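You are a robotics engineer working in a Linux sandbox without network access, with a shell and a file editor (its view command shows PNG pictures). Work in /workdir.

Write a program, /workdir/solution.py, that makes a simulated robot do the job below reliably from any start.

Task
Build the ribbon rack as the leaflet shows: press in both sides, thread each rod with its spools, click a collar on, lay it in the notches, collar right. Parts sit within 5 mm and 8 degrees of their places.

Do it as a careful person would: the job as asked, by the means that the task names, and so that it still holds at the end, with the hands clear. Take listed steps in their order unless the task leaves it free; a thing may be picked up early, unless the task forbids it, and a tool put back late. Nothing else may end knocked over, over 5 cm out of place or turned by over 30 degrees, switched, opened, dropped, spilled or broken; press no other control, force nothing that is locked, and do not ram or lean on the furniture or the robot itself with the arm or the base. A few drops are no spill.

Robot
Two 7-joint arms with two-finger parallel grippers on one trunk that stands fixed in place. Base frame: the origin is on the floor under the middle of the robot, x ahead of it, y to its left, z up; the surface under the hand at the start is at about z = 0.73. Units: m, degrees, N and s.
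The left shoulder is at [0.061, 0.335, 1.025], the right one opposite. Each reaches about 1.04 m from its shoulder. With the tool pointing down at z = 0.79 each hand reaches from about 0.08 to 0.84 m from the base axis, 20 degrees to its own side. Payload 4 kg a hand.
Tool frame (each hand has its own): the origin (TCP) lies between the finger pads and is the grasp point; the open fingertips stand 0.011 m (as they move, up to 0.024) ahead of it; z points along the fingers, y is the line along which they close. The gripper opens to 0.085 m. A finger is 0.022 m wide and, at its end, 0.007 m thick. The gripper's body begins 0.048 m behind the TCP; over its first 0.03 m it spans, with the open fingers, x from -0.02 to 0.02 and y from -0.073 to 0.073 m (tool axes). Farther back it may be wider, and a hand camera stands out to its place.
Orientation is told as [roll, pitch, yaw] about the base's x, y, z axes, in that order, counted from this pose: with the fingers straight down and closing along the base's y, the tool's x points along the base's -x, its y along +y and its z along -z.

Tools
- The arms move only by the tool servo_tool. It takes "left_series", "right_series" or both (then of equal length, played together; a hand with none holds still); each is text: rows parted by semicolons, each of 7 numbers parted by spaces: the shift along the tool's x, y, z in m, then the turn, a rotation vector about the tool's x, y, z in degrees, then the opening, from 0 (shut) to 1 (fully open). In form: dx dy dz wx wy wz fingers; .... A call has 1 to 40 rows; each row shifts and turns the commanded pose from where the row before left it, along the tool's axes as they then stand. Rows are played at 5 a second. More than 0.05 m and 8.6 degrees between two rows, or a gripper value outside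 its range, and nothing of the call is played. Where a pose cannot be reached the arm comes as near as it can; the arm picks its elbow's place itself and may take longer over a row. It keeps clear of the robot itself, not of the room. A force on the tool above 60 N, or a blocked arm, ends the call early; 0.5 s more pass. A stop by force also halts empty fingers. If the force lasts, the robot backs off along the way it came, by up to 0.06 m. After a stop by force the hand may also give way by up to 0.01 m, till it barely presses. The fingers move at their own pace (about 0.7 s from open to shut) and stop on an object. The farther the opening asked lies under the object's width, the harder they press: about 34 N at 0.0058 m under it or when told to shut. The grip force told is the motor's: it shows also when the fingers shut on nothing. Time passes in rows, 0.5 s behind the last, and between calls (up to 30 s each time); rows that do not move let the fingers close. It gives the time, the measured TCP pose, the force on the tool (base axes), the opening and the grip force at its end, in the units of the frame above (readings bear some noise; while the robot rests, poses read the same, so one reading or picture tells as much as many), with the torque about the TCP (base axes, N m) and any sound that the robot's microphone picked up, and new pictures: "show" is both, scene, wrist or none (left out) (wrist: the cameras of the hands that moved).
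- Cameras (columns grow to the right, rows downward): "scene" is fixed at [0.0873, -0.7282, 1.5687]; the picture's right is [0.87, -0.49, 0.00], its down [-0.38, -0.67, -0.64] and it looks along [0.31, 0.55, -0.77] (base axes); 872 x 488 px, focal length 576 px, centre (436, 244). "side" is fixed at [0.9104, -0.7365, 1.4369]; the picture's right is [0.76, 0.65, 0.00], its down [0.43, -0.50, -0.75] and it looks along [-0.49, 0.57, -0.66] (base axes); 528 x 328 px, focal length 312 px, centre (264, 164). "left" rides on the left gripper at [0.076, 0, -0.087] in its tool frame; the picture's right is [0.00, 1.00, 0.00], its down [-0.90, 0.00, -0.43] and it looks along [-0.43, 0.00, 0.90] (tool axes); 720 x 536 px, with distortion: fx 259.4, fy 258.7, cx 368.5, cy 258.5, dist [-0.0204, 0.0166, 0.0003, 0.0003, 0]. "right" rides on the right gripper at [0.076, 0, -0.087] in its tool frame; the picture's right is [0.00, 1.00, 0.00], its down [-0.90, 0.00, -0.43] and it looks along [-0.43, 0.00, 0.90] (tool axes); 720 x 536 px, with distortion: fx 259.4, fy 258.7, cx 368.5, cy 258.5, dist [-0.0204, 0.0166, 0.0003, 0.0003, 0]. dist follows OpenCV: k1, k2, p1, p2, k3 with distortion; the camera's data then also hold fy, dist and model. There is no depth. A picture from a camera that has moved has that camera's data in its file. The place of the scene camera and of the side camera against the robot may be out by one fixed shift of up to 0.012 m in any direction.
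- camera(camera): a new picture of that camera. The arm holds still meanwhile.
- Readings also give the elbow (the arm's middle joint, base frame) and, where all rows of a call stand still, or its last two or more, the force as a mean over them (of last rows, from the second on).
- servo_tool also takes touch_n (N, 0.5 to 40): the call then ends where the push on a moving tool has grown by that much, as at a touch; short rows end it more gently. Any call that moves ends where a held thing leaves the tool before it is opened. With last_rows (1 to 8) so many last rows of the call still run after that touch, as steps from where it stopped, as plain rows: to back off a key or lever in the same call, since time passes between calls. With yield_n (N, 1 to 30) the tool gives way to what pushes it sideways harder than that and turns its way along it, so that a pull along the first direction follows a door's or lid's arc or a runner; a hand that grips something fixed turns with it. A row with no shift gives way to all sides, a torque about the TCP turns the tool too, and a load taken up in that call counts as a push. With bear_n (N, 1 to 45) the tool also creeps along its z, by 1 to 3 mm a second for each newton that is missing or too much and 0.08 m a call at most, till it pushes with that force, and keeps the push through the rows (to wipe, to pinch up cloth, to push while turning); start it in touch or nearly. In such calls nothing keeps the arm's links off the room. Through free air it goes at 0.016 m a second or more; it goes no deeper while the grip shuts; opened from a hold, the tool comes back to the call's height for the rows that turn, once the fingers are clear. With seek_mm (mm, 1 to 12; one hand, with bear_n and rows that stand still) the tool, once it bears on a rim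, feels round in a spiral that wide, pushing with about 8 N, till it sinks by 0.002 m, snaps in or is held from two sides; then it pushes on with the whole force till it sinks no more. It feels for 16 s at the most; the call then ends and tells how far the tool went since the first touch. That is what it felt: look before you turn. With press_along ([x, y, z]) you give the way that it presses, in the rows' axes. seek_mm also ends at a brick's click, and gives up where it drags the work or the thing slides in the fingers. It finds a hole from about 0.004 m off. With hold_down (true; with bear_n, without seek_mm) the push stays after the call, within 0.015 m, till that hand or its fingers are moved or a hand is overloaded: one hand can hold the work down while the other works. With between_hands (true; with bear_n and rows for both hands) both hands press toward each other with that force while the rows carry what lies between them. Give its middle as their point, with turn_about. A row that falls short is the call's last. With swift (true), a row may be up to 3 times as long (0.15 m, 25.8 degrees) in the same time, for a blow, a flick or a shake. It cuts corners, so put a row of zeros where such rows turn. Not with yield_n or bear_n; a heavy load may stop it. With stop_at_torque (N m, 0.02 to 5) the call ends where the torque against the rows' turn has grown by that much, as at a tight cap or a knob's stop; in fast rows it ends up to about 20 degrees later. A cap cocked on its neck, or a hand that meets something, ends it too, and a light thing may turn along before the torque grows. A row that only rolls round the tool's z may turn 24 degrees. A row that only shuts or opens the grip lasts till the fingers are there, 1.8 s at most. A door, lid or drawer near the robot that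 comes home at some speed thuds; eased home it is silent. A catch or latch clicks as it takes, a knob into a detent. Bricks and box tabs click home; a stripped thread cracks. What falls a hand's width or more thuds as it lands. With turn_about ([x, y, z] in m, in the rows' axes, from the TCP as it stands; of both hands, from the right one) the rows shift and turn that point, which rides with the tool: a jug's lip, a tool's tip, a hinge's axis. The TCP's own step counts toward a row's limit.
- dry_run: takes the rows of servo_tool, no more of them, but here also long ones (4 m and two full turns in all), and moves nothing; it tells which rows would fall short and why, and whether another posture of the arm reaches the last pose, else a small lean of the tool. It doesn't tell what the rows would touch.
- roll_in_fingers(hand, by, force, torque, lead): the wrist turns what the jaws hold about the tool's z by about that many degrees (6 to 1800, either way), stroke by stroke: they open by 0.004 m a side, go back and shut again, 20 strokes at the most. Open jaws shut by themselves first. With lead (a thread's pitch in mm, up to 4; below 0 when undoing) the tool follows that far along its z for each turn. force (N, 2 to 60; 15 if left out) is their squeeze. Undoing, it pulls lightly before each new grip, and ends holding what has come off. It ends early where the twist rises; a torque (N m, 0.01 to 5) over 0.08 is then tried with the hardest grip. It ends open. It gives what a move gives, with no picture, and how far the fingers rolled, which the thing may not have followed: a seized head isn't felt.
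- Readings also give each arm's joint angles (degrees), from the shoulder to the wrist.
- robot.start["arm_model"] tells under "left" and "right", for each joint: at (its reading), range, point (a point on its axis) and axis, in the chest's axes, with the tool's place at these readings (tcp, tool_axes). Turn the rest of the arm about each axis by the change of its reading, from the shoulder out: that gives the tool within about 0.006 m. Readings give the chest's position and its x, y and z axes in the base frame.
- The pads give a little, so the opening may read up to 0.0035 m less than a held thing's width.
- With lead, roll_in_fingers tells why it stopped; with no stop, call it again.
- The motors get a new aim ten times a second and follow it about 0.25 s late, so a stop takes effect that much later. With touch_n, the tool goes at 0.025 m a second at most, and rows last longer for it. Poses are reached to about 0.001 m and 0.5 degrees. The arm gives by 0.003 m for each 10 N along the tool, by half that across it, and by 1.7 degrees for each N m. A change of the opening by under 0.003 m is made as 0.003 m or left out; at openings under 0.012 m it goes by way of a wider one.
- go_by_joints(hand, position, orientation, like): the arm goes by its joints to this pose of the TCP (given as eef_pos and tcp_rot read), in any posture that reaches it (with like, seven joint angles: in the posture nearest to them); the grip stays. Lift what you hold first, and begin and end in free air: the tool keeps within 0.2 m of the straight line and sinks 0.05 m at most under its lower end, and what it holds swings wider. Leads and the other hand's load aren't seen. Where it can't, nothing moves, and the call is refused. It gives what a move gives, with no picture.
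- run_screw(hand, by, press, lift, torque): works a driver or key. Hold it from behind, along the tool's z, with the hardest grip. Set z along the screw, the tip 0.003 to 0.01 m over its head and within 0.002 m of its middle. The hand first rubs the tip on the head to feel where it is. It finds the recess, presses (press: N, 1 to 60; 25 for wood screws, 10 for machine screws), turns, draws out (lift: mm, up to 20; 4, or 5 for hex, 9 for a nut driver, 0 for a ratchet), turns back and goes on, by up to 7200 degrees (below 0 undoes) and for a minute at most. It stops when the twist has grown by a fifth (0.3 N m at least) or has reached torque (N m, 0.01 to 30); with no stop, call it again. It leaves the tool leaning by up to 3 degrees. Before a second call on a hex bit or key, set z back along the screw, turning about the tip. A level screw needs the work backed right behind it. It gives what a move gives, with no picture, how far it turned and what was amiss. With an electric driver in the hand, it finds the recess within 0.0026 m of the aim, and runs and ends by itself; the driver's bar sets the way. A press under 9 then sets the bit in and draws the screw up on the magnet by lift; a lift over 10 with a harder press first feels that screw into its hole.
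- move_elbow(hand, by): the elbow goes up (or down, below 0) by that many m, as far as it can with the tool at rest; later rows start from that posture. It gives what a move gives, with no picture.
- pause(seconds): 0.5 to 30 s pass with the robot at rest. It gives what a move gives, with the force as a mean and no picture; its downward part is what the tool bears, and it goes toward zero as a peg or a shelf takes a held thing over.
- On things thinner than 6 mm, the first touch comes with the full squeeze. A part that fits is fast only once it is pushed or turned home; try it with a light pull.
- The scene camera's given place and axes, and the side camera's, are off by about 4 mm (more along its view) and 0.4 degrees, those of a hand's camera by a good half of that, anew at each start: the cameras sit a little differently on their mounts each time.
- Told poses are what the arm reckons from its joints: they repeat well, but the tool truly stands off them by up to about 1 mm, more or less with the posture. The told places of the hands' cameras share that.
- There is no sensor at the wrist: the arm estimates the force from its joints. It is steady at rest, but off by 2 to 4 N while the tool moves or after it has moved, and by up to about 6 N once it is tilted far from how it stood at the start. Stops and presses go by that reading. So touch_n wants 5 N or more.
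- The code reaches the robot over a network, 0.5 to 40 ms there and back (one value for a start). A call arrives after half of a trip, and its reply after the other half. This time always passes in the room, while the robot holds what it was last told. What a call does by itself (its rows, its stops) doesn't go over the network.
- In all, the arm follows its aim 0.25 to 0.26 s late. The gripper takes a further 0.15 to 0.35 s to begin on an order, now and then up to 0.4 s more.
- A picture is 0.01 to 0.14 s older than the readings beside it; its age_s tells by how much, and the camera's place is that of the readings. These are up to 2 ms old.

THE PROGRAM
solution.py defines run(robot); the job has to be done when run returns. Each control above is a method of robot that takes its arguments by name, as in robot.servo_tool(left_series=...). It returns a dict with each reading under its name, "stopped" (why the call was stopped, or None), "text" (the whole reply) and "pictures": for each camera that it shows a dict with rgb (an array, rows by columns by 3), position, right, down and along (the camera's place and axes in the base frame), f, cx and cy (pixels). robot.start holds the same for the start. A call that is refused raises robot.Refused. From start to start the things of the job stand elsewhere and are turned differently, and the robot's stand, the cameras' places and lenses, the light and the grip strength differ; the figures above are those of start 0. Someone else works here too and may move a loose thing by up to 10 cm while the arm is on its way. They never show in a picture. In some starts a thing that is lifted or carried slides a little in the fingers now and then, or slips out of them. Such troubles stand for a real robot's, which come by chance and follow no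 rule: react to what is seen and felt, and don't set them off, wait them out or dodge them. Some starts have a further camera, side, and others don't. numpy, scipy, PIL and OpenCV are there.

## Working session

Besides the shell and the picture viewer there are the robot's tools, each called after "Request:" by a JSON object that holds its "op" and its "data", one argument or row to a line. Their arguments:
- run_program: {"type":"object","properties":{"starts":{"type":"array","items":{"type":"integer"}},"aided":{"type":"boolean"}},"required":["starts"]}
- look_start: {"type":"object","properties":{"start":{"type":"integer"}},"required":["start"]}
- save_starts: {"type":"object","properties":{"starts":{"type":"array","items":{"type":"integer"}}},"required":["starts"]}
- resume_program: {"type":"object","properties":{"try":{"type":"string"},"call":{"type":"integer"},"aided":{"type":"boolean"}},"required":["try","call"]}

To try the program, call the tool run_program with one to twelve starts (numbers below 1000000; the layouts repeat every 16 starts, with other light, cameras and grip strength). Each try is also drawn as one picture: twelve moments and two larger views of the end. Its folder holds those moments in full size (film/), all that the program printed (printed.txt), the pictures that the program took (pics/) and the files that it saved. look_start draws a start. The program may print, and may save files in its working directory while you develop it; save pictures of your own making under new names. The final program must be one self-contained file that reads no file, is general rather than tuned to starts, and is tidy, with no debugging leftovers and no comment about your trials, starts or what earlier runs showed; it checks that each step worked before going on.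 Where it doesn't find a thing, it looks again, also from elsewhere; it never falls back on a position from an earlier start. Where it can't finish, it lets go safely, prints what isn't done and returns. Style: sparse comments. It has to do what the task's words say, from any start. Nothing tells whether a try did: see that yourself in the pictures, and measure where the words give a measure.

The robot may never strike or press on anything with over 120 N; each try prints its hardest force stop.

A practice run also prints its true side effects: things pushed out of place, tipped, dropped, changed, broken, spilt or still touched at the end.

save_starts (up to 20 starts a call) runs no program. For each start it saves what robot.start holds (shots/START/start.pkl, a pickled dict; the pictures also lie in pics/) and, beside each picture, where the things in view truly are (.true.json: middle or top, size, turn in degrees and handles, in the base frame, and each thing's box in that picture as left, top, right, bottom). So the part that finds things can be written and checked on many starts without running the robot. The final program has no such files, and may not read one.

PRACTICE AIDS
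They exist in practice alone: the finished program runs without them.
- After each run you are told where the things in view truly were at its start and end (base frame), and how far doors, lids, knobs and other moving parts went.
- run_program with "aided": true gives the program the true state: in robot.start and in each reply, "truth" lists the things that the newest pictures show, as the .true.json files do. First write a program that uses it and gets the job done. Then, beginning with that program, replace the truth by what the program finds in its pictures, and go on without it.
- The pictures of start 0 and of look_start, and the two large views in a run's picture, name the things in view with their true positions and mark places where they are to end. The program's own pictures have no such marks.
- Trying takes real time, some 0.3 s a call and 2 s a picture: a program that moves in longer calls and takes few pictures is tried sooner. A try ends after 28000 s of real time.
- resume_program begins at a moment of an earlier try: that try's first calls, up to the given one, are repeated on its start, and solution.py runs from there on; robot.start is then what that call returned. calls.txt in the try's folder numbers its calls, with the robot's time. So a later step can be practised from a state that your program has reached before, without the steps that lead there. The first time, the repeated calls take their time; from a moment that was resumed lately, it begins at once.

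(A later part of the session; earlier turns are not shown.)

```bash
cd /workdir && cat src/00_head.py src/10_arm.py src/20_parts.py
```

```text
"""Builds the ribbon rack: two sides pressed into the base, three threaded rods in their notches."""
import collections
import contextlib
import copy
import functools
import itertools

import cv2
import numpy as np
from scipy import ndimage
from scipy.spatial.transform import Rotation

MM = 0.001
AHEAD, LEFT, UP = np.eye(3)
TOOL_DOWN = np.diag([-1.0, 1.0, -1.0])
CAMERA_ON_TOOL = np.array([0.076, 0.0, -0.087])
FULL_GAP = 0.085


class Trouble(Exception):
    """A step did not work out; it may be tried again."""


# ---------------------------------------------------------------- geometry

def vec(*values):
    return np.array(values, float)


def mm(*values):
    return MM * np.array(values, float)


def norm(v):
    return np.linalg.norm(v, axis=-1)


def unit(v):
    return v / np.maximum(norm(v), 1e-12)[..., None]


def grid(*axes):
    return np.stack(np.meshgrid(*axes, indexing="ij"), -1)


def turn(rotvec):
    return cv2.Rodrigues(np.asarray(rotvec, float))[0]


def turn_of(R):
    return Rotation.from_matrix(R).as_rotvec()


def about(axis, degrees):
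    return turn(axis * np.radians(degrees))


def angle(a, b):
    return np.degrees(np.arccos(np.clip(np.sum(unit(a) * unit(b), -1), -1, 1)))


def swing(a, b):
    """The least turn that takes direction a to direction b."""
    axis = np.cross(unit(a), unit(b))
    if norm(axis) < 1e-9:
        axis = np.cross(a, [0.3, 0.5, 0.8])
    return about(unit(axis), angle(a, b))


def leaning(azimuth, tilt, camera_on_top=True):
    """Tool axes with the hand `tilt` degrees off the vertical, toward `azimuth` from its fingers."""
    flip = TOOL_DOWN if camera_on_top else np.diag([1.0, -1.0, -1.0])
    return about(UP, azimuth) @ about(LEFT, tilt) @ flip


class Pose:
    def __init__(self, p, R=None):
        self.p = np.array(p, float)
        self.R = np.eye(3) if R is None else np.array(R, float)

    def __matmul__(self, other):
        if isinstance(other, Pose):
            return Pose(self.p + self.R @ other.p, self.R @ other.R)
        return np.asarray(other, float) @ self.R.T + self.p

    @property
    def inv(self):
        return Pose(-self.R.T @ self.p, self.R.T)

    @property
    def axis(self):
        return self.R[:, 2]

    def local(self, points):
        return (np.asarray(points, float) - self.p) @ self.R

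    def shifted(self, by):
        return Pose(self.p + by, self.R)

    def advanced(self, by):
        return self.shifted(by * self.axis)

    def nudged(self, twist):
        return Pose(self.p + twist[:3], turn(twist[3:]) @ self.R)

    def twist_to(self, other):
        return np.r_[other.p - self.p, turn_of(other.R @ self.R.T)]


HERE = Pose(np.zeros(3))


def spun(axis, degrees):
    return Pose(np.zeros(3), about(axis, degrees))


class Solid:
    """A box, or a cylinder along its own z."""

    def __init__(self, pose, half, is_round=False):
        self.pose, self.half, self.is_round = pose, np.array(half, float), is_round

    def at(self, pose):
        return Solid(pose @ self.pose, self.half, self.is_round)

    def distance(self, points):
        q = self.pose.local(points)
        if self.is_round:
            out = np.stack([np.hypot(q[..., 0], q[..., 1]), np.abs(q[..., 2])], -1) - self.half[1:]
        else:
            out = np.abs(q) - self.half
        return norm(np.maximum(out, 0)) + np.minimum(out.max(-1), 0)

    def hides(self, eye, points, grown):
        half = self.half + grown
        start = self.pose.local(eye)
        ray = self.pose.local(points) - start + 1e-12
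        near, far = (-half - start) / ray, (half - start) / ray
        enter, leave = np.minimum(near, far), np.maximum(near, far)
        if self.is_round:
            a, b = np.sum(ray[:, :2] ** 2, 1), ray[:, :2] @ start[:2]
            root = np.sqrt(np.maximum(b * b - a * (start[:2] @ start[:2] - half[0] ** 2), 0))
            enter[:, :2], leave[:, :2] = ((-b - root) / a)[:, None], ((-b + root) / a)[:, None]
        return np.maximum(enter.max(1), 0) < np.minimum(leave.min(1), 1)

    def beads(self):
        """Balls (x, y, z, radius) that fill the solid, with bare points on its corners."""
        r = self.half.min()
        steps = [np.linspace(r - h, h - r, 1 + int(np.ceil(1.4 * (h - r) / r))) for h in self.half]
        centres = np.array(list(itertools.product(*steps)))
        corners = np.array(list(itertools.product((-1, 1), repeat=3))) * self.half
        if self.is_round:
            spokes = circle(1, 0, 12)[0]
            if self.half[0] > r:
                centres = spokes * (self.half[0] - r)
            corners = np.vstack([spokes * self.half[0] + end * self.half[2] * UP for end in (-1, 1)])
        return np.c_[self.pose @ np.vstack([centres, corners]), [r] * len(centres) + [0] * len(corners)]


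def box(x, y, z):
    """From the spans along x, y and z in mm."""
    spans = np.sort(mm(x, y, z))
    return Solid(Pose(spans.mean(1)), np.ptp(spans, axis=1) / 2)


def drum(radius, low, high):
    return Solid(Pose(mm(0, 0, (low + high) / 2)), mm(radius, radius, (high - low) / 2), True)


def circle(radius, height, count):
    """Points on a circle round z, and its tangents there."""
    a = np.arange(count) * 2 * np.pi / count
    spokes = np.c_[np.cos(a), np.sin(a), 0 * a]
    return radius * spokes + height * UP, np.cross(UP, spokes)


def line(a, b, spacing):
    count = max(1, int(norm(b - a) / spacing))
    share = (np.arange(count) + 1) / (count + 1)
    return a + share[:, None] * (b - a), np.tile(unit(b - a), (count, 1))


def clearance(tools, beads, solids, enough=0.03):
    """For each tool pose, the least distance from the beads that ride with it to the solids."""
    R, p = np.array([t.R for t in tools]), np.array([t.p for t in tools])
    points = (beads[:, :3] @ R.transpose(0, 2, 1) + p[:, None]).reshape(-1, 3)
    radii = np.tile(beads[:, 3], len(tools))
    low, high = (points - radii[:, None] - enough).T.copy(), (points + radii[:, None] + enough).T.copy()
    least = np.full(len(points), enough)
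    for solid in solids:
        extent = np.abs(solid.pose.R) @ solid.half
        near = np.flatnonzero(low[2] < solid.pose.p[2] + extent[2])
        for i in (1, 0):
            near = near[(low[i, near] < solid.pose.p[i] + extent[i]) & (high[i, near] > solid.pose.p[i] - extent[i])]
        if len(near):
            least[near] = np.minimum(least[near], solid.distance(points[near]) - radii[near])
    return least.reshape(len(tools), -1).min(1)


# ---------------------------------------------------------------- the hand's shape

def fingertip(gap):
    """How far the fingertips stand ahead of the TCP."""
    return np.interp(gap, mm(0, 20, 40, 55, 70, 85), mm(24, 23.7, 22, 19.7, 16.2, 11))


@functools.lru_cache(None)
def hand_solids(gap_mm):
    """Fingers, palm, camera and wrist in the tool frame."""
    def link(a, b, width, thickness):
        a, b = mm(0, *a), mm(0, *b)
        return Solid(Pose((a + b) / 2, swing(UP, b - a)), [width * MM / 2, thickness * MM / 2, norm(b - a) / 2 + 4 * MM])

    h, t = gap_mm / 2, fingertip(gap_mm * MM) / MM
    elbow = (58 + 8 * gap_mm / 85, -65 - 25 * gap_mm / 85)
    finger = [box((-11, 11), (h, h + 7), (t - 37, t - 3)), box((-7, 7), (h, h + 7), (t - 7, t)),
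              box((-9, 9), (h + 3, h + 14), (t - 42, t - 6)), link((h + 9, t - 30), (h + 26, t - 50), 24, 13),
              link((h + 26, t - 50), elbow, 28, 14), link((13, -78), (h + 7.5, t - 44), 40, 12)]
    body = [box((-20, 20), (-26, 26), (-90, -49)), box((-20, 20), (-62, 62), (-108, -68)), drum(38, -150, -88),
            drum(48, -350, -135), box((62, 96), (-20, 20), (-117, -84)), box((30, 80), (-20, 20), (-140, -100)),
            box((-56, -30), (-20, 20), (-120, -82)), box((30, 80), (-47, 47), (-165, -138))]
    return finger + [part.at(spun(UP, 180)) for part in finger] + body


@functools.lru_cache(None)
def hand_beads(gap_mm):
    return np.vstack([solid.beads() for solid in hand_solids(gap_mm)])


# ---------------------------------------------------------------- one arm

def turns(angles):
    """Turns about z, y and z in a row, for an array of such triples."""
    return Rotation.from_euler("ZYZ", angles, degrees=True).as_matrix()


def resample(path, step, degrees):
    """Poses along the path, at most so far apart, easing in and out."""
    twists = [a.twist_to(b) for a, b in zip(path, path[1:])]
    ends = np.cumsum([0] + [max(norm(t[:3]) / step, np.degrees(norm(t[3:])) / degrees, 1e-6) for t in twists])
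    pace = np.ones(int(np.ceil(ends[-1] + 0.99)) if ends[-1] > 0.5 else 1)
    pace[[0, -1]] = 0.5
    poses = []
    for s in np.cumsum(pace) / pace.sum() * ends[-1]:
        i = min(np.searchsorted(ends, s) - 1, len(twists) - 1)
        poses.append(path[i].nudged(twists[i] * (s - ends[i]) / (ends[i + 1] - ends[i])))
    return poses


def camera_pose(picture):
    axes = np.transpose([picture[key] for key in ("right", "down", "along")])
    return Pose(picture["position"], Rotation.from_matrix(axes).as_matrix())


class Arm:
    MOUNT_SPREAD = 3, 0.5

    def __init__(self, robot, name):
        self.robot, self.name, self.reading = robot, name, robot.start
        self.opening = min(self.gap, FULL_GAP)
        self.bias = np.zeros(6)
        self.lens = Pose(CAMERA_ON_TOOL, self.pose.R.T @ camera_pose(robot.start["pictures"][name]).R)
        self.mount = HERE
        self.held = self.hold = self.width = None
        self.heard, self.shunned = "", []
        model = robot.start["arm_model"][name]
        chest = Pose(robot.start["chest position"], np.transpose(robot.start["chest axes"]))
        points, axes = chest @ model["point"], np.array(model["axis"]) @ chest.R.T
        self.shoulder = points[1]
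        links = np.diff([points[1], points[3], points[5], chest @ model["tcp"]], axis=0)
        self.lengths = norm(links)
        self.signs = np.sign([axes[0] @ UP, 1, 1, 1, axes[4] @ links[1], 1, axes[6] @ links[2]])

    def read(self, what):
        return np.array(self.reading[f"{self.name}_{what}"], float)

    @property
    def pose(self):
        axes = Rotation.from_euler("xyz", self.read("tcp_rot"), degrees=True).as_matrix()
        return Pose(self.read("eef_pos"), axes @ TOOL_DOWN).nudged(self.bias)

    @property
    def gap(self):
        return float(self.read("finger_gap"))

    @property
    def force(self):
        return self.read("contact_force")

    @property
    def joints(self):
        return self.read("joint angles") * self.signs

    def wrists(self, tools):
        """Where the wrist is at these poses, seen from the shoulder."""
        return np.array([tool.p - self.lengths[2] * tool.axis for tool in tools]) - self.shoulder

    def postures(self, tools):
        """Joint angles that reach these poses with the elbow up."""
        R, wrist = np.array([tool.R for tool in tools]), self.wrists(tools)
        upper, fore, _ = self.lengths
        elbow = np.arccos(np.clip((norm(wrist) ** 2 - upper ** 2 - fore ** 2) / (2 * upper * fore), -1, 1))
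        lift = np.arctan2(norm(wrist[:, :2]), wrist[:, 2]) - np.arctan2(fore * np.sin(elbow), upper + fore * np.cos(elbow))
        heading, lift, elbow = np.degrees([np.arctan2(wrist[:, 1], wrist[:, 0]), lift, elbow])
        M = turns(np.c_[heading, lift + elbow, 0 * lift]).transpose(0, 2, 1) @ R
        rest = [np.arctan2(M[:, 1, 2], M[:, 0, 2]), np.arccos(np.clip(M[:, 2, 2], -1, 1)), np.arctan2(-M[:, 2, 1], M[:, 2, 0])]
        return np.c_[heading, lift, 0 * lift, elbow, np.degrees(rest).T]

    def strain(self, tools):
        """0 for poses that come easily, above 1 for those out of reach or too near the other arm."""
        _, lift, _, elbow, twist, bend, roll = self.postures(tools).T
        apart = norm(self.wrists(tools)[:, :2] + self.shoulder[:2] * [0, 2])
        across = -np.sign(self.shoulder[1]) * np.array([tool.p[1] for tool in tools])
        return np.max([(30 - lift) / 22, (45 - elbow) / 27, (elbow - 120) / 22, (np.abs(twist) - 100) / 60,
                       (bend - 90) / 22, (25 - bend) / 30, (np.abs(roll) - 125) / 40, (0.34 - apart) / 0.12,
                       (across - 0.25) / 0.22, 0 * lift], axis=0)

    def effort(self, start, tools):
        """The cost of turning the wrist from the start to each of these poses."""
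        return 0.001 * np.abs(self.postures(tools) - self.postures([start]))[:, 4:].sum(1)

    def drawn_in(self, tool):
        """The pose, drawn toward the shoulder as far as it takes to keep the elbow bent."""
        wrist = self.wrists([tool])[0]
        limit = np.sqrt(max((0.99 * self.lengths[:2].sum()) ** 2 - wrist[2] ** 2, 0))
        return tool.shifted(min(limit - norm(wrist[:2]), 0) * unit(wrist * [1, 1, 0]))

    def sweep(self, goal, count):
        """The tool's poses if all joints turned evenly from here to the goal."""
        joints = self.joints
        for i in (1, 5):
            if joints[i] < 0:
                joints[i - 1:i + 2] = (joints[i - 1:i + 2] * [1, -1, 1] + [360, 180, 360]) % 360 - 180
        q = np.linspace(joints, self.postures([goal])[0], count)
        upper = turns(q[:, :3])
        fore = upper @ turns(q[:, 2:5] * [0, 1, 0])
        hand = fore @ turns(q[:, 4:] + [0, 0, 180])
        poses = list(map(Pose, self.shoulder + np.stack([upper, fore, hand], -1)[:, :, 2] @ self.lengths, hand))
        errors = np.linspace(poses[0].twist_to(self.pose), poses[-1].twist_to(goal), count)
        return [pose.nudged(error) for pose, error in zip(poses, errors)]

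    def rows(self, start, poses):
        rows = [[*a.local(b.p), *np.degrees(turn_of(a.R.T @ b.R)), self.opening / FULL_GAP]
                for a, b in zip([start] + poses, poses)]
        return {f"{self.name}_series": ";".join(" ".join(f"{value:.5f}" for value in row) for row in rows)}

    def note(self, reading):
        self.reading = reading
        self.heard += "".join(text for text in reading["text"].splitlines() if text.startswith("heard"))
        return reading["stopped"]

    def play(self, poses, **options):
        """Returns why the rows were stopped, if they were."""
        start = self.pose
        for i in range(0, len(poses), 40):
            stopped = self.note(self.robot.servo_tool(**self.rows(start, poses[i:i + 40]), **options))
            if stopped:
                return stopped
            start = poses[i:i + 40][-1]

    def reaches(self, path):
        poses = resample([self.pose] + path, 0.08, 20)
        reply = self.robot.dry_run(**self.rows(self.pose, poses[::-1][::1 + len(poses) // 40][::-1]))
        return "would fall short" not in reply["text"]

    def move(self, *path, speed=0.2, **options):
        poses = resample([self.pose, *path], speed / 5, 6.5 if self.held else 8)
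        return self.play(poses + poses[-1:] * 2, **options)

    def shift(self, by, speed=0.1, **options):
        return self.move(self.pose.shifted(by), speed=speed, **options)

    def swing_to(self, target):
        orientation = Rotation.from_matrix(target.R @ TOOL_DOWN).as_euler("xyz", degrees=True)
        like = self.postures([target])[0] * self.signs
        try:
            return self.note(self.robot.go_by_joints(hand=self.name, position=target.p.tolist(),
                                                     orientation=orientation.tolist(), like=like.tolist()))
        except self.robot.Refused as refusal:
            return str(refusal)

    def set_fingers(self, opening):
        self.opening = float(np.clip(opening, 0, FULL_GAP))
        self.play([self.pose] * 3)

    def beads(self, *gaps):
        """The hand as it is, and at these other gaps, with its load."""
        beads = [hand_beads(gap) for gap in {round(gap / MM) for gap in (self.gap, *gaps)}]
        return np.vstack(beads + [solid.at(self.hold).beads() for solid in (self.held.shape if self.held else [])])


# ---------------------------------------------------------------- the kit's parts

def joined(pieces):
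    return tuple(np.vstack(column) for column in zip(*pieces))


def loop(corners, spacing):
    corners = mm(*corners)
    return [line(a, b, spacing * MM) for a, b in zip(corners, np.roll(corners, -1, axis=0))]


def rectangle(x, y, z, spacing):
    return loop([(x[0], y[0], z), (x[1], y[0], z), (x[1], y[1], z), (x[0], y[1], z)], spacing)


def prism(profile, half):
    """The edges of a board with this profile in x and z, without those it stands on."""
    faces = [edge for y in (-half, half) for edge in loop([(x, y, z) for x, z in profile], 7)[:-1]]
    return faces + [line(mm(x, -half, z), mm(x, half, z), 3.3 * MM) for x, z in profile[1:-1]]


def hoop(radius, height, density=1):
    return circle(radius * MM, height * MM, int(density * (10 + 1.2 * radius)))


def flanks(eye, radius, low, high):
    """The two lines that bound a cylinder round z as seen from the eye."""
    share = radius * MM / max(norm(eye[:2]), 1e-6)
    if share > 0.7:
        return []
    toward = unit(eye * [1, 1, 0])
    feet = [radius * MM * (share * toward + side * np.sqrt(1 - share ** 2) * np.cross(UP, toward)) for side in (-1, 1)]
    return [line(foot + low * MM * UP, foot + high * MM * UP, 3.5 * MM) for foot in feet]


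def end_arc(eye, radius, height, outward):
    """The half of a rounded end's rim that stands against the background."""
    points, tangents = hoop(radius, height)
    keep = points[:, :2] @ eye[:2] * outward * (eye[2] - height * MM) < 0
    return points[keep], tangents[keep]


class Part:
    """Its pose is None while its place is not known; `sure` is the share of its outline that a picture must show.
    Probes are (point in mm, colour, weight): that colour shows there or, with a weight below 0, does not."""
    CENTRE = mm(0, 0, 0)
    sure = 0.45
    shape = []
    marks = []

    def __init__(self, pose=None):
        self.pose = pose

    def __str__(self):
        return type(self).__name__.lower()

    @property
    def solids(self):
        return [solid.at(self.pose) for solid in self.shape] if self.pose else []

    @property
    def beads(self):
        """Balls that fill it, in its own frame."""
        beads = np.vstack([solid.beads() for solid in self.shape])
        return beads[beads[:, 3] > 0]

    @property
    def centre(self):
        return self.pose @ self.CENTRE

    def edges(self, eye):
        return self.marks

    def own_outline(self, eye):
        points, tangents = joined(self.edges(eye))
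        seen = np.ones(len(points), bool)
        for solid in self.shape:
            seen &= ~solid.hides(eye, points, -0.25 * MM)
        return points[seen], tangents[seen]

    def outline(self, eye):
        """Points on the edges that the eye sees of this part, and the edges' directions."""
        points, tangents = self.own_outline(self.pose.local(eye))
        return self.pose @ points, tangents @ self.pose.R.T


class Side(Part):
    """Origin under its middle, level with the ends of the tabs; the high end is toward +x."""
    HIGH_STEP = 61.5
    STEPS = [(-62, -92, -31, 65), (0, -31, 31, 81), (62, 31, 92, 97)]
    shape = [box((-92, 92), (-5, 5), (10, 47))] + [box(x, (-5, 5), (0, 10)) for x in ((-75, -47), (25, 74.5))] + [
        box(x, (-5, 5), (46, z)) for notch, start, end, top in STEPS
        for x, z in (((start, notch - 6), top), ((notch + 6, end), top), ((start, end), top - 18))]
    profile = [(-92, 10)] + [corner for notch, start, end, top in STEPS for corner in (
        (start, top), (notch - 8.4, top), (notch - 5.4, top - 5), (notch - 5.4, top - 18), (notch + 5.4, top - 18),
        (notch + 5.4, top - 5), (notch + 8.4, top), (end, top))] + [(92, 10)]
    marks = prism(profile, 5)
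    CENTRE = mm(0, 0, 48.5)
    probes = [((notch + x, 0, z), "wood", weight) for notch, _, _, top in STEPS for x in (-23, 0, 23)
              for z, weight in ((16, 1), (38, 1), (top - 6 - 18 * (x == 0), 1), (top + 10, -1), (-10, -1))]
    probes += [((x, 0, z), "wood", -1) for x, z in ((-102, 20), (-102, 55), (102, 20), (102, 55), (102, 90))]

    @property
    def upright(self):
        return angle(self.pose.axis, UP) < 15

    @property
    def rests(self):
        """On its tabs or, if it has fallen over, on the face that is down."""
        if not self.pose or self.upright:
            return [(HERE, range(-21, 22, 3))]
        face = np.sign(self.pose.R[2, 1])
        return [(Pose(mm(0, 48.5 * face, 5), about(AHEAD, 90 * face)), range(0, 360, 30))]


class Base(Part):
    """Origin in the middle of its top; the red lip is toward -x. Sides pressed into it count as part of it."""
    HEIGHT = 18
    SEATS = {"left": Pose(mm(3.75, 61.5, -10)), "right": Pose(mm(3.75, -61.5, -10))}
    BOARD = [box((-104, 104), (-80, 80), (-HEIGHT, 0)), box((-102, -92), (-50, 50), (0, 5))]
    marks = rectangle((-104, 104), (-80, 80), 0, 9) + [
        edge for x in ((-71.5, -43), (28.5, 79)) for y in (-61.5, 61.5) for edge in rectangle(x, (y - 5.45, y + 5.45), 0, 4)]
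    rests = [(Pose(mm(0, 0, HEIGHT)), range(-24, 25, 3))]

    def __init__(self, pose=None):
        super().__init__(pose)
        self.filled = []

    @property
    def shape(self):
        return self.BOARD + [solid.at(self.SEATS[place]) for place in self.filled for solid in Side.shape]

    def edges(self, eye):
        return self.marks + [(self.SEATS[place] @ points, tangents) for place in self.filled for points, tangents in Side.marks]

    def seat(self, place):
        return self.pose @ self.SEATS[place]

    def notches(self, row):
        """Where a rod lies, collar to the right; row 0 is at the back."""
        x, _, _, top = Side.STEPS[2 - row]
        return self.pose @ Pose(self.SEATS["left"].p * [1, 0, 1] + mm(x, Rod.LENGTH / 2 - 0.5, top - 13.5), about(AHEAD, 90))


class Block(Part):
    """Holds a rod upright. Origin in the middle of its top."""
    HEIGHT, DEPTH = 22, 18
    shape = [box((-14, 14), (-14, 14), (-HEIGHT, 0))]
    marks = rectangle((-14, 14), (-14, 14), 0, 4) + [hoop(5, 0)]

    @property
    def seat(self):
        return self.pose @ Pose(mm(0, 0, -self.DEPTH))


class Rails(Block):
    """Two strips that hold a side upright."""
    HEIGHT = DEPTH = 9
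    shape = [box((-69, 69), (-13, 13), (-HEIGHT, 0))]
    marks = [edge for y in (-9.4, 9.4) for edge in rectangle((-69, 69), (y - 3.7, y + 3.7), 0, 6)]


class Leaflet(Part):
    """Origin in the middle of its lower edge, x to the right, y up the page; the marks are its view from above."""
    ROWS, CELLS = (97, 66, 35), (108.7, 120.4, 132.1, 143.8)
    shape = [box((-216, 216), (0, 312), (-120, 0))]
    marks = rectangle((85, 166), (9, 125), 0, 4) + sum((rectangle((103, 149.5), (y - 12, y + 12), 0, 4) for y in ROWS), [])


class Ring(Part):
    """A spool or a collar: origin in the middle, z along the bore."""
    RADIUS = HUB = BORE = HEIGHT = 0

    @property
    def rests(self):
        """Flat, propped on an edge, and on its rim."""
        middle = mm(0, 0, self.HEIGHT / 2)
        return [(Pose(middle), [0]), (Pose(middle, about(LEFT, 20)), range(0, 360, 30)),
                (Pose(mm(0, 0, self.RADIUS), about(LEFT, 90)), range(0, 180, 10))]

    @property
    def probes(self):
        """With the near face at +z and x toward the eye."""
        r, h, spokes = self.RADIUS, self.HEIGHT / 2, circle(1, 0, 8)[0]
        inside = [0.75 * r * spoke + h * UP for spoke in spokes] + [0.9 * r * spoke - 0.5 * h * UP for spoke in spokes[[-1, 0, 1]]]
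        outside = [(r + 5) * spoke - np.sign(spoke[0].round(1)) * (h + 2) * UP for spoke in spokes]
        hub = [(self.HUB + self.BORE) / 2 * spoke + h * UP for spoke in spokes if self.HUB > self.BORE]
        return [(p, self.colour, 1) for p in inside] + [(p, self.colour, -1) for p in outside] + [(p, "wood", 0.7) for p in hub]

    def girth(self):
        """Points round the body, and the normals there."""
        spokes = circle(1, 0, 24)[0]
        return spokes * self.RADIUS * MM, spokes

    def skin(self):
        """Points where its colour shows, and the normals there."""
        points = circle((self.RADIUS + self.HUB) / 2 * MM, 0, 16)[0]
        return joined([(points + self.HEIGHT / 2 * MM * face, np.tile(face, (16, 1))) for face in (UP, -UP)] + [self.girth()])

    def bore_rim(self, eye, height):
        """The stretch of the bore's rim at one end that the eye sees against the opening at the other."""
        points, tangents = hoop(self.BORE, height, 1.5)
        beyond = points - (eye - points) * 2 * height * MM / (eye[2] - height * MM + 1e-9)
        keep = norm(beyond[:, :2]) < (self.BORE + 0.05) * MM
        return points[keep], tangents[keep]


class Spool(Ring):
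    RADIUS, HUB, BORE, HEIGHT = 25, 10.5, 6.15, 22
    shape = [drum(RADIUS, -11, 11)]

    def __init__(self, colour):
        super().__init__()
        self.colour = colour

    def __str__(self):
        return f"{self.colour} spool"

    def edges(self, eye):
        near = np.copysign(self.HEIGHT / 2, eye[2])
        return [hoop(radius, near) for radius in (self.RADIUS, self.HUB, self.BORE)] + [hoop(self.RADIUS, -near)]

    def own_outline(self, eye):
        return joined([super().own_outline(eye), self.bore_rim(eye, -np.copysign(self.HEIGHT / 2, eye[2]))])


class Collar(Ring):
    RADIUS, HUB, BORE, HEIGHT = 15, 4.6, 4.6, 12
    shape = [drum(RADIUS, -6, 6)]
    colour = "black"

    def own_outline(self, eye):
        """Black on black does not show: only its silhouette, and the bore where the eye sees through it."""
        near, pieces = np.copysign(self.HEIGHT / 2, eye[2]), flanks(eye, self.RADIUS, -6, 6)
        for height in (near, -near):
            points, tangents = hoop(self.RADIUS, height, 2)
            keep = (np.sum(unit(eye - points) * unit(points * [1, 1, 0]), 1) > 0) == (height != near)
            pieces += [(points[keep], tangents[keep]), self.bore_rim(eye, height)]
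        return joined(pieces)


class Rod(Part):
    """Origin at the end of the stub, z toward the tip."""
    LENGTH, FLANGE = 145, 26
    CENTRE = mm(0, 0, LENGTH / 2)
    SECTIONS = [(4.5, 0, 18), (17, 18, FLANGE), (5.5, FLANGE, 115), (4.5, 115, 141), (2.5, 141, LENGTH)]

    def __init__(self, pose=None):
        super().__init__(pose)
        self.row, self.rings, self.fastened = None, [], False

    @property
    def sure(self):
        return 0.42 if self.rings else 0.52

    @classmethod
    def radius_at(cls, height):
        return next(radius for radius, _, high in cls.SECTIONS if height < high + 2)

    def level(self, index):
        """Where along the rod the ring with this index begins."""
        return self.FLANGE + sum(ring.HEIGHT for ring in self.rings[:index])

    def ring_pose(self, index, ring):
        return self.pose @ Pose(mm(0, 0, self.level(index) + ring.HEIGHT / 2))

    @property
    def rests(self):
        if self.fastened:
            return [(Pose(mm(-self.LENGTH / 2, 0, Spool.RADIUS), about(LEFT, 90)), range(0, 360, 6)), (HERE, [0])]
        return [(Pose(mm(-self.LENGTH / 2, 0, 19), about(LEFT, 95.8)), range(0, 360, 30))]

    @property
    def sections(self):
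        return self.SECTIONS + [(ring.RADIUS, self.level(i), self.level(i + 1)) for i, ring in enumerate(self.rings)]

    @property
    def shape(self):
        return [drum(*section) for section in self.sections]

    @property
    def probes(self):
        """With x toward the eye: the spools' colours, or wood with none beside it."""
        if self.rings:
            return [(about(UP, around) @ vec(ring.RADIUS, 0, self.level(i) + along), ring.colour, 1)
                    for i, ring in enumerate(self.rings[:4]) for around in (-60, 0, 60) for along in (5, 17)]
        marks = [(0, z, 1) for z in range(3, 145, 10)] + [(-13, 22, 1.5), (13, 22, 1.5), (0, 152, -2), (0, -7, -0.5)]
        marks += [(y, z, -0.8) for z in range(50, 145, 22) for y in (-9, 9)]
        return [((0, y, z), "wood", weight) for y, z, weight in marks]

    @property
    def tip(self):
        return self.pose @ mm(0, 0, self.LENGTH)

    def edges(self, eye):
        rims = [hoop(radius, z) for radius, low, high in self.sections if radius > 6 for z in (low, high)]
        ends = [end_arc(eye, 3.9, 0, -1), end_arc(eye, 2.5, self.LENGTH, 1)]
        if angle(eye - mm(0, 0, self.LENGTH), UP) > 116:
            ends.append(end_arc(eye, 4.5, 141, 1))
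        return rims + ends + sum((flanks(eye, *section) for section in self.sections if section[0] > 3), [])


class Pads(Part):
    """The edges of the fully open finger pads, in the tool frame."""
    marks = [line(mm(*a) * [1, side, 1], mm(*b) * [1, side, 1], 1.5 * MM) for side in (-1, 1) for a, b in (
        ((-10.5, 42.6, -25), (-10.5, 42.6, 5)), ((-6, 42.6, 10.2), (7, 42.6, 10.2)),
        ((11.5, 43.7, -26), (11.5, 43.7, 4)), ((11.5, 49.3, -26), (11.5, 49.3, 5)),
        ((11.5, 44, -27.6), (11.5, 49, -27.6)), ((11.5, 42.5, 7.1), (11.5, 48, 7.1)))]
```

```bash
cd /workdir && cat src/30_vision.py
```

```text
# ---------------------------------------------------------------- pictures

def sample(image, uv):
    flat = uv.reshape(-1, 2).astype(np.float32)
    padded = np.resize(flat, (-(-len(flat) // 256), 256, 2))
    values = cv2.remap(image, padded, None, cv2.INTER_LINEAR, borderMode=cv2.BORDER_REPLICATE)
    return values.reshape(-1, *image.shape[2:])[:len(flat)].reshape(uv.shape[:-1] + image.shape[2:])


def grain(image):
    """For each pixel the doubled direction of the edge there: of length 1 on a clear edge, 0 on a plain face."""
    gx, gy = (cv2.Sobel(image, cv2.CV_32F, 1 - i, i, scale=1 / 8) for i in (0, 1))
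    xx, yy, xy = (np.sum(a * b, -1) for a, b in ((gx, gx), (gy, gy), (gx, gy)))
    return np.stack([xx - yy, 2 * xy], -1) / (xx + yy + 40)[..., None]


def doubled(normals):
    return np.stack([normals[..., 0] ** 2 - normals[..., 1] ** 2, 2 * normals[..., 0] * normals[..., 1]], -1)


class Shot:
    """A picture from a hand's camera. Its own mount takes up the error of the arm's reckoning in that posture."""
    MOUNT_SPREAD = 0.7, 0.2

    def __init__(self, picture, arm):
        self.arm, self.gap = arm, round(arm.gap / MM)
        self.told, self.mount = camera_pose(picture), HERE
        self.tool = self.told @ arm.lens.inv
        self.focal = vec(picture["f"], picture.get("fy", picture["f"]))
        self.middle = vec(picture["cx"], picture["cy"])
        self.dist = np.array(picture.get("dist", np.zeros(5)), float)
        rgb = picture["rgb"].astype(np.float32)
        self.size = vec(rgb.shape[1], rgb.shape[0])
        self.balanced = None
        self.image = cv2.GaussianBlur(rgb, (0, 0), 0.7) * np.float32(150 / max(np.median(rgb[:len(rgb) // 2]), 40))
        self.vivid = self.image + 2.5 * (self.image - self.image.mean(2, keepdims=True))

    @property
    def pose(self):
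        return self.told @ self.arm.mount @ self.mount

    def grain(self):
        return grain(self.vivid)

    def hand(self):
        return [solid.at(self.tool) for solid in hand_solids(self.gap)[:15]]

    def unhidden(self):
        """1 for the pixels that look past the hand."""
        width, height = self.size.astype(int)
        uv = np.mgrid[3:height:6, 3:width:6][::-1].transpose(1, 2, 0)
        rays = np.c_[((uv - self.middle) / self.focal).reshape(-1, 2), np.ones(uv.size // 2)]
        hidden = np.any([solid.hides(self.pose.p, self.pose @ rays, 3 * MM) for solid in self.hand], axis=0)
        mask = cv2.resize(np.float32(~hidden).reshape(uv.shape[:2]), (width, height))
        mask[[0, 1, -2, -1]] = mask[:, [0, 1, -2, -1]] = 0
        return mask

    def sight(self, parts, masked=()):
        """For each pixel how far ahead the view is free of these parts; 0 on the hand and on the masked solids."""
        sight = np.full_like(self.unhidden, 9)
        beads = np.vstack([np.c_[part.pose @ part.beads[:, :3], part.beads[:, 3]] for part in parts])
        depths, uv = self.pose.local(beads[:, :3])[:, 2], np.int32(np.round(self.project(beads[:, :3])))
        for i in np.argsort(-depths)[:np.sum(depths > 0.04)]:
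            cv2.circle(sight, uv[i], int(1 + beads[i, 3] * self.focal[0] / depths[i]), depths[i] + 0.01, -1)
        for beads in map(Solid.beads, masked):
            cv2.fillConvexPoly(sight, cv2.convexHull(np.int32(np.round(self.project(beads[beads[:, 3] == 0, :3])))), 0)
        return sight * (self.unhidden > 0.5)

    def read(self, image, points):
        """The layers of the image at these points, and which of the points its last layer has in sight."""
        values = sample(image, self.project(points))
        return values[..., :-1], values[..., -1] > np.abs((points - self.pose.p) @ self.pose.axis)

    def project(self, points):
        q = self.pose.local(points)
        x, y = (np.clip(q[..., i] / np.maximum(q[..., 2], 1e-4), -3, 3) for i in (0, 1))
        k1, k2, p1, p2, k3 = self.dist
        r = x * x + y * y
        gain = 1 + r * (k1 + r * (k2 + r * k3))
        bent = [x * gain + 2 * p1 * x * y + p2 * (r + 2 * x * x), y * gain + p1 * (r + 2 * y * y) + 2 * p2 * x * y]
        return np.stack(bent, -1) * self.focal + self.middle

    def colours(self, points):
        """The colours at far points, and which of them the hand does not hide."""
        uv = self.project(points)
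        return sample(self.image, uv), sample(self.unhidden, uv) > 0.9

    def sees(self, points, solids):
        uv = self.project(points)
        seen = np.all((uv > 4) & (uv < self.size - 5), axis=1)
        if seen.any():
            eye, middle = self.pose.p, points[seen].mean(0)
            spread, way = norm(points[seen] - middle).max(), unit(middle - eye)
            for solid in self.hand + solids:
                if norm(np.cross(solid.pose.p - eye, way)) < spread + norm(solid.half) + 3 * MM:
                    seen &= ~solid.hides(eye, points, (1.5 if solid in self.hand else -0.3) * MM)
        return seen

    def trace(self, part, solids):
        """The part's visible outline: points, their pixels, and the outline's normals in the picture."""
        points, tangents = part.outline(self.pose.p)
        seen = isinstance(part, Pads) | self.sees(points, solids)
        points, tangents = points[seen], tangents[seen]
        uv = self.project(points)
        return points, uv, unit(self.project(points + 1e-4 * tangents) - uv)[:, ::-1] * [1, -1]

    def agreement(self, uv, normals):
        return np.sum(sample(self.grain, uv) * doubled(normals), -1)

    def best_slide(self, uv, normals, limit):
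        span = np.arange(-round(limit), round(limit) + 1)
        slides = np.array(list(itertools.product(span, span)), float)
        every = 1 + len(uv) // 120
        profile = np.abs(np.sum((sample(self.vivid, uv[::every] + slides[:, None] + normals[::every])
                                 - sample(self.vivid, uv[::every] + slides[:, None] - normals[::every])) ** 2, -1)) ** 0.25
        score = (self.agreement(uv[::every] + slides[:, None], normals[::every]) * np.minimum(profile, 8)).mean(1)
        return slides[np.argmax(score * (1 - 0.15 * (norm(slides) / max(limit, 1)) ** 2))]

    def nearest_edges(self, uv, normals, reach):
        """Along each normal: the offset of the best edge within reach, and a weight for it."""
        offsets = np.arange(-reach - 1, reach + 1.01, 0.5)
        across = uv[:, None] + offsets[:, None] * normals[:, None]
        profile = sum(sample(self.vivid, across + k * normals[:, None, ::-1] * [1, -1]) for k in (-1, 0, 1)) / 3
        slope, offsets = norm(profile[:, 2:] - profile[:, :-2]), offsets[1:-1]
        peaks = (slope[:, 1:-1] >= slope[:, :-2]) & (slope[:, 1:-1] > slope[:, 2:])
        aligned = np.maximum(self.agreement(across[:, 2:-2], normals[:, None]), 0)
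        score = peaks * aligned * np.sqrt(slope[:, 1:-1]) * np.exp(-(offsets[1:-1] / reach) ** 2)
        rows, best = np.arange(len(uv)), score.argmax(1)
        a, b, c = (slope[rows, best + k] for k in range(3))
        fine = np.clip(0.25 * (a - c) / np.minimum(a - 2 * b + c, -1e-6), -0.25, 0.25)
        return offsets[best + 1] + fine, (score.max(1) > 0) * aligned[rows, best] ** 2


class Guess:
    """What is known of a part's pose beforehand: its spread in mm and degrees, along these axes."""

    def __init__(self, part, shift, spin, axes=np.eye(3), pivot=None, shots=None):
        self.part, self.pose, self.shots = part, part.pose, shots
        self.pivot = part.pose.local(part.centre if pivot is None else pivot)
        spreads = (np.ones(3) * shift * MM, np.radians(np.ones(3) * spin))
        self.weights = np.zeros((6, 6))
        for i, spread in zip((0, 3), spreads):
            self.weights[i:i + 3, i:i + 3] = axes @ np.diag(spread ** -2.0) @ axes.T

    def strayed(self):
        now, then = self.part.pose, self.pose
        return np.r_[now @ self.pivot - then @ self.pivot, turn_of(now.R @ then.R.T)]

    def nudge(self, twist):
        pivot, spin = self.part.pose @ self.pivot, turn(twist[3:])
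        self.part.pose = Pose(pivot + twist[:3] + spin @ (self.part.pose.p - pivot), spin @ self.part.pose.R)


def adjust(guesses, shots, scenery, slide=0.0, reaches=(3, 2, 1.5), calibrate=()):
    """Moves the parts, and the mounts of the arms and shots to calibrate, till the outlines lie on the pictures' edges.
    Returns for each part the share of its visible outline that does, and how many points of it are visible."""
    size = 6 * (len(guesses) + len(calibrate))
    for round_, reach in enumerate(reaches):
        matches, tally = [], np.zeros((len(guesses), 2))
        for i, guess in enumerate(guesses):
            others = [solid for part in scenery if part is not guess.part for solid in part.solids]
            for shot in guess.shots or shots:
                points, uv, normals = shot.trace(guess.part, others)
                if len(points) < 8:
                    continue
                if slide and round_ == 0:
                    uv = uv + shot.best_slide(uv, normals, min(30, slide * shot.focal[0] / norm(points[0] - shot.pose.p)))
                offsets, weights = shot.nearest_edges(uv, normals, reach)
                tally[i] += np.sum(np.sqrt(weights) * (np.abs(offsets) < 1.2)), len(points)
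                matches.append((i, shot, guess.part.pose.local(points), uv + offsets[:, None] * normals, normals, weights))
        for step in range(4):
            H, b = np.zeros((size, size)), np.zeros(size)
            for i, shot, local, found, normals, weights in matches:
                points = guesses[i].part.pose @ local
                uv = shot.project(points + 1e-5 * np.eye(4, 3)[:, None])
                miss = np.sum((found - uv[3]) * normals, 1)
                pull = np.sum((uv[:3] - uv[3]) * normals, 2).T / 1e-5
                J = np.zeros((len(points), size))
                J[:, 6 * i:6 * i + 6] = np.c_[pull, np.cross(points - guesses[i].part.pose @ guesses[i].pivot, pull)]
                for j, camera in enumerate(calibrate, len(guesses)):
                    if camera in (shot, shot.arm):
                        eye = shot.pose
                        J[:, 6 * j:6 * j + 6] = -np.c_[pull @ eye.R, np.cross(points - eye.p, pull) @ eye.R]
                scale = reach / 3 if step or round_ else 30
                weights = weights / (1 + (miss / scale) ** 2)
                H, b = H + J.T @ (J * weights[:, None]), b + J.T @ (weights * miss)
            for i, guess in enumerate(guesses):
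                H[6 * i:6 * i + 6, 6 * i:6 * i + 6] += guess.weights
                b[6 * i:6 * i + 6] -= guess.weights @ guess.strayed()
            for j, camera in enumerate(calibrate, len(guesses)):
                firmness = np.repeat(camera.MOUNT_SPREAD * vec(MM, np.pi / 180), 3) ** -2
                H[6 * j:6 * j + 6, 6 * j:6 * j + 6] += np.diag(firmness)
                b[6 * j:6 * j + 6] -= firmness * HERE.twist_to(camera.mount)
            twists = np.linalg.solve(H, b).reshape(-1, 6)
            for guess, twist in zip(guesses, twists):
                guess.nudge(twist)
            for camera, twist in zip(calibrate, twists[len(guesses):]):
                camera.mount = camera.mount @ HERE.nudged(twist)
    return tally[:, 0] / np.maximum(tally[:, 1], 1), tally[:, 1]


def calibrate_on_pads(arm, shots):
    """Finds where the camera sits on the hand from its view of the open fingers."""
    fits = []
    for shot in shots:
        pads = Pads(shot.tool)
        support = adjust([Guess(pads, 5, 0.001)], [shot], [], 7 * MM, (6, 4, 3, 2))[0][0]
        fits.append((support, (shot.tool.p - pads.pose.p) @ shot.pose.R))
    best = max(support for support, _ in fits)
    arm.mount = arm.mount @ Pose(np.median([shift for support, shift in fits if support > 0.85 * best], axis=0))


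def best_shift(part, shots, scenery, shifts):
    """Of these shifts, the one that lays the part's outline best on the pictures' edges, and how well."""
    solids = [solid for other in scenery if other is not part for solid in other.solids]
    total, count = np.zeros(len(shifts)), 20
    for shot in shots:
        points, _, normals = shot.trace(part, solids)
        if len(points):
            total += shot.agreement(shot.project(points + shifts[:, None]), normals).sum(1)
            count += len(points)
    return total.max() / count, shifts[total.argmax()]


class Chart:
    """The edges that several pictures show on level planes over a stretch of the table."""
    CELL = 1.5 * MM

    def __init__(self, shots, low, high):
        self.shots, self.levels = shots, {}
        self.points = grid(*(np.arange(a, b, self.CELL) for a, b in zip(low[:2], high)), [0])[:, :, 0]

    def level(self, height):
        if height not in self.levels:
            total, count = 0, 0.5
            for shot in self.shots:
                colours, seen = shot.colours(self.points + height * MM * UP)
                total, count = total + grain(colours) * seen[..., None], count + seen[..., None]
            self.levels[height] = np.float32(total / count)
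        return self.levels[height]

    def match(self, points, tangents):
        cells, heights = np.round(points[:, :2] / self.CELL).astype(int), np.round(points[:, 2] / MM / 2) * 2
        middle, total = np.abs(cells).max(), 0
        for height in set(heights):
            here, kernel = heights == height, np.zeros((2 * middle + 1, 2 * middle + 1, 2), np.float32)
            np.add.at(kernel, tuple((cells[here] + middle).T), -doubled(tangents[here, 1::-1]) / len(cells))
            for i in (0, 1):
                total = total + cv2.filter2D(self.level(height)[..., i], -1, kernel[..., i], borderType=cv2.BORDER_CONSTANT)
        return total

    def candidates(self, part, floor, attitude, count):
        """The best places, as (score, pose), for the part resting on the floor in one of its attitudes."""
        rest, yaws = part.rests[attitude]
        part = copy.copy(part)
        part.pose = rest.shifted(floor * UP)
        points, tangents = part.outline(10 * UP)
        top = np.abs(tangents[:, 2]) < 0.4
        for solid in part.solids:
            top &= ~solid.hides(10 * UP, points + MM * UP, 0.3 * MM)
        spins = [about(UP, yaw) for yaw in yaws]
        scores = np.array([self.match(points[top] @ spin.T, tangents[top] @ spin.T) for spin in spins])
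        best, found = scores.max(0), []
        for _ in range(count):
            cell = np.unravel_index(best.argmax(), best.shape)
            found.append((best[cell], Pose(self.points[cell], spins[scores[:, cell[0], cell[1]].argmax()]) @ part.pose))
            best[norm(self.points - self.points[cell]) < 22 * MM] = -1
        return found


class Silhouette:
    """Rates poses of a part by the colours that its probes fall on in several pictures."""

    def __init__(self, part, shots, likeness, sights):
        points, colours, weights = zip(*part.probes)
        names = sorted(set(colours))
        self.part, self.shots, self.sights, self.random = part, shots, sights, np.random.default_rng(0)
        self.points, self.weights = mm(*points) - part.CENTRE, np.array(weights)
        self.layers = [names.index(colour) for colour in colours]
        self.maps = [np.dstack([cv2.GaussianBlur(likeness(shot, name), (0, 0), 1.5) for name in names] + [sight])
                     for shot, sight in zip(shots, sights)]

    def rate(self, centres, axes):
        total, count = 0, 10
        for shot, image in zip(self.shots, self.maps):
            along, toward = axes[..., 2], unit(shot.pose.p - centres)
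            if isinstance(self.part, Ring):
                along = along * np.sign(np.sum(along * toward, -1, keepdims=True))
            if not isinstance(self.part, Side):
                sideways = unit(np.cross(along, toward))
                axes = np.stack([np.cross(sideways, along), sideways, along], -1)
            values, seen = shot.read(image, centres[:, None] + self.points @ axes.transpose(0, 2, 1))
            likeness = values[:, np.arange(len(self.points)), self.layers]
            if isinstance(self.part, Side):
                seen = seen * np.sum(axes[..., 1] * toward, -1, keepdims=True) ** 2
            total = total + ((likeness - (self.weights < 0)) * seen) @ self.weights
            count = count + seen @ np.abs(self.weights)
        return total / count

    def scatter(self, cloud, solids):
        """The best of many random poses about the cloud's points and outside the solids, no two of them alike."""
        if not len(cloud):
            return []
        centres = self.random.choice(cloud, 15000) + self.random.normal(size=(15000, 3)) * 8 * MM
        axes = Rotation.from_quat(self.random.normal(size=(15000, 4))).as_matrix()
        scores, poses = self.rate(centres, axes), []
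        scores -= np.any([solid.distance(centres) < 3 * MM for solid in solids], axis=0)
        for _ in range(16):
            best = scores.argmax()
            poses.append(Pose(centres[best], axes[best]) @ Pose(-self.part.CENTRE))
            near = norm(centres - centres[best]) < 0.03
            scores -= near * (0.03 + (angle(axes[..., 2], axes[best, :, 2]) < 30))
        return poses

    def climb(self, pose):
        """The best score and pose that random steps from this pose lead to."""
        centre, R = pose @ self.part.CENTRE, pose.R
        for spread in mm(12, 9, 6, 4, 3, 2, 1.5, 1):
            steps = spread * self.random.normal(size=(3, 150, 3)) * self.random.random((3, 150, 1)) * (np.arange(150) > 0)[:, None]
            centres = centre + steps[0] + 3 * steps[1, :, :1] * R[:, 2] * isinstance(self.part, Rod)
            axes = Rotation.from_rotvec(steps[2] / min(np.abs(self.points).max(), 0.08)).as_matrix() @ R
            scores = self.rate(centres, axes)
            centre, R = centres[scores.argmax()], axes[scores.argmax()]
        return scores.max(), Pose(centre, R) @ Pose(-self.part.CENTRE)

    def fits(self, poses):
        """The good poses to be found from these, the best first."""
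        return [pose for score, pose in sorted(map(self.climb, poses), key=lambda fit: -fit[0]) if score > 0.6]


def stretches(cloud, count):
    """The middles and directions of straight stretches, as long as a rod, that the cloud fills best."""
    random, found = np.random.default_rng(0), []
    while len(found) < count and len(cloud) > 15:
        some = cloud[random.permutation(len(cloud))[:1500]]
        first, second = np.nonzero(np.abs(norm(some[:150, None] - some) - 0.07) < 0.04)
        pairs = random.permutation(len(first))[:600]
        if not len(pairs):
            break
        middles, axes = (some[first[pairs]] + some[second[pairs]]) / 2, unit(some[first[pairs]] - some[second[pairs]])
        along = np.einsum("ijk,ik->ij", some - middles[:, None], axes)
        aside = np.sqrt(np.abs(norm(some - middles[:, None]) ** 2 - along ** 2)) + (np.abs(along) > 0.08)
        near, beside = aside < 4 * MM, np.abs(aside - 16 * MM) < 4 * MM
        filled = lambda a, keep: len(set(np.round(a[keep] / (6 * MM))))
        best = np.argmax([filled(a, keep) - 0.7 * filled(a, shun) for a, keep, shun in zip(along, near, beside)])
        middle, axis = middles[best] + axes[best] * np.median(along[best, near[best]]), axes[best]
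        found.append((middle, axis))
        cloud = cloud[(norm(np.cross(cloud - middle, axis)) > 9 * MM) | (norm(cloud - middle) > 0.08)]
    return found
```

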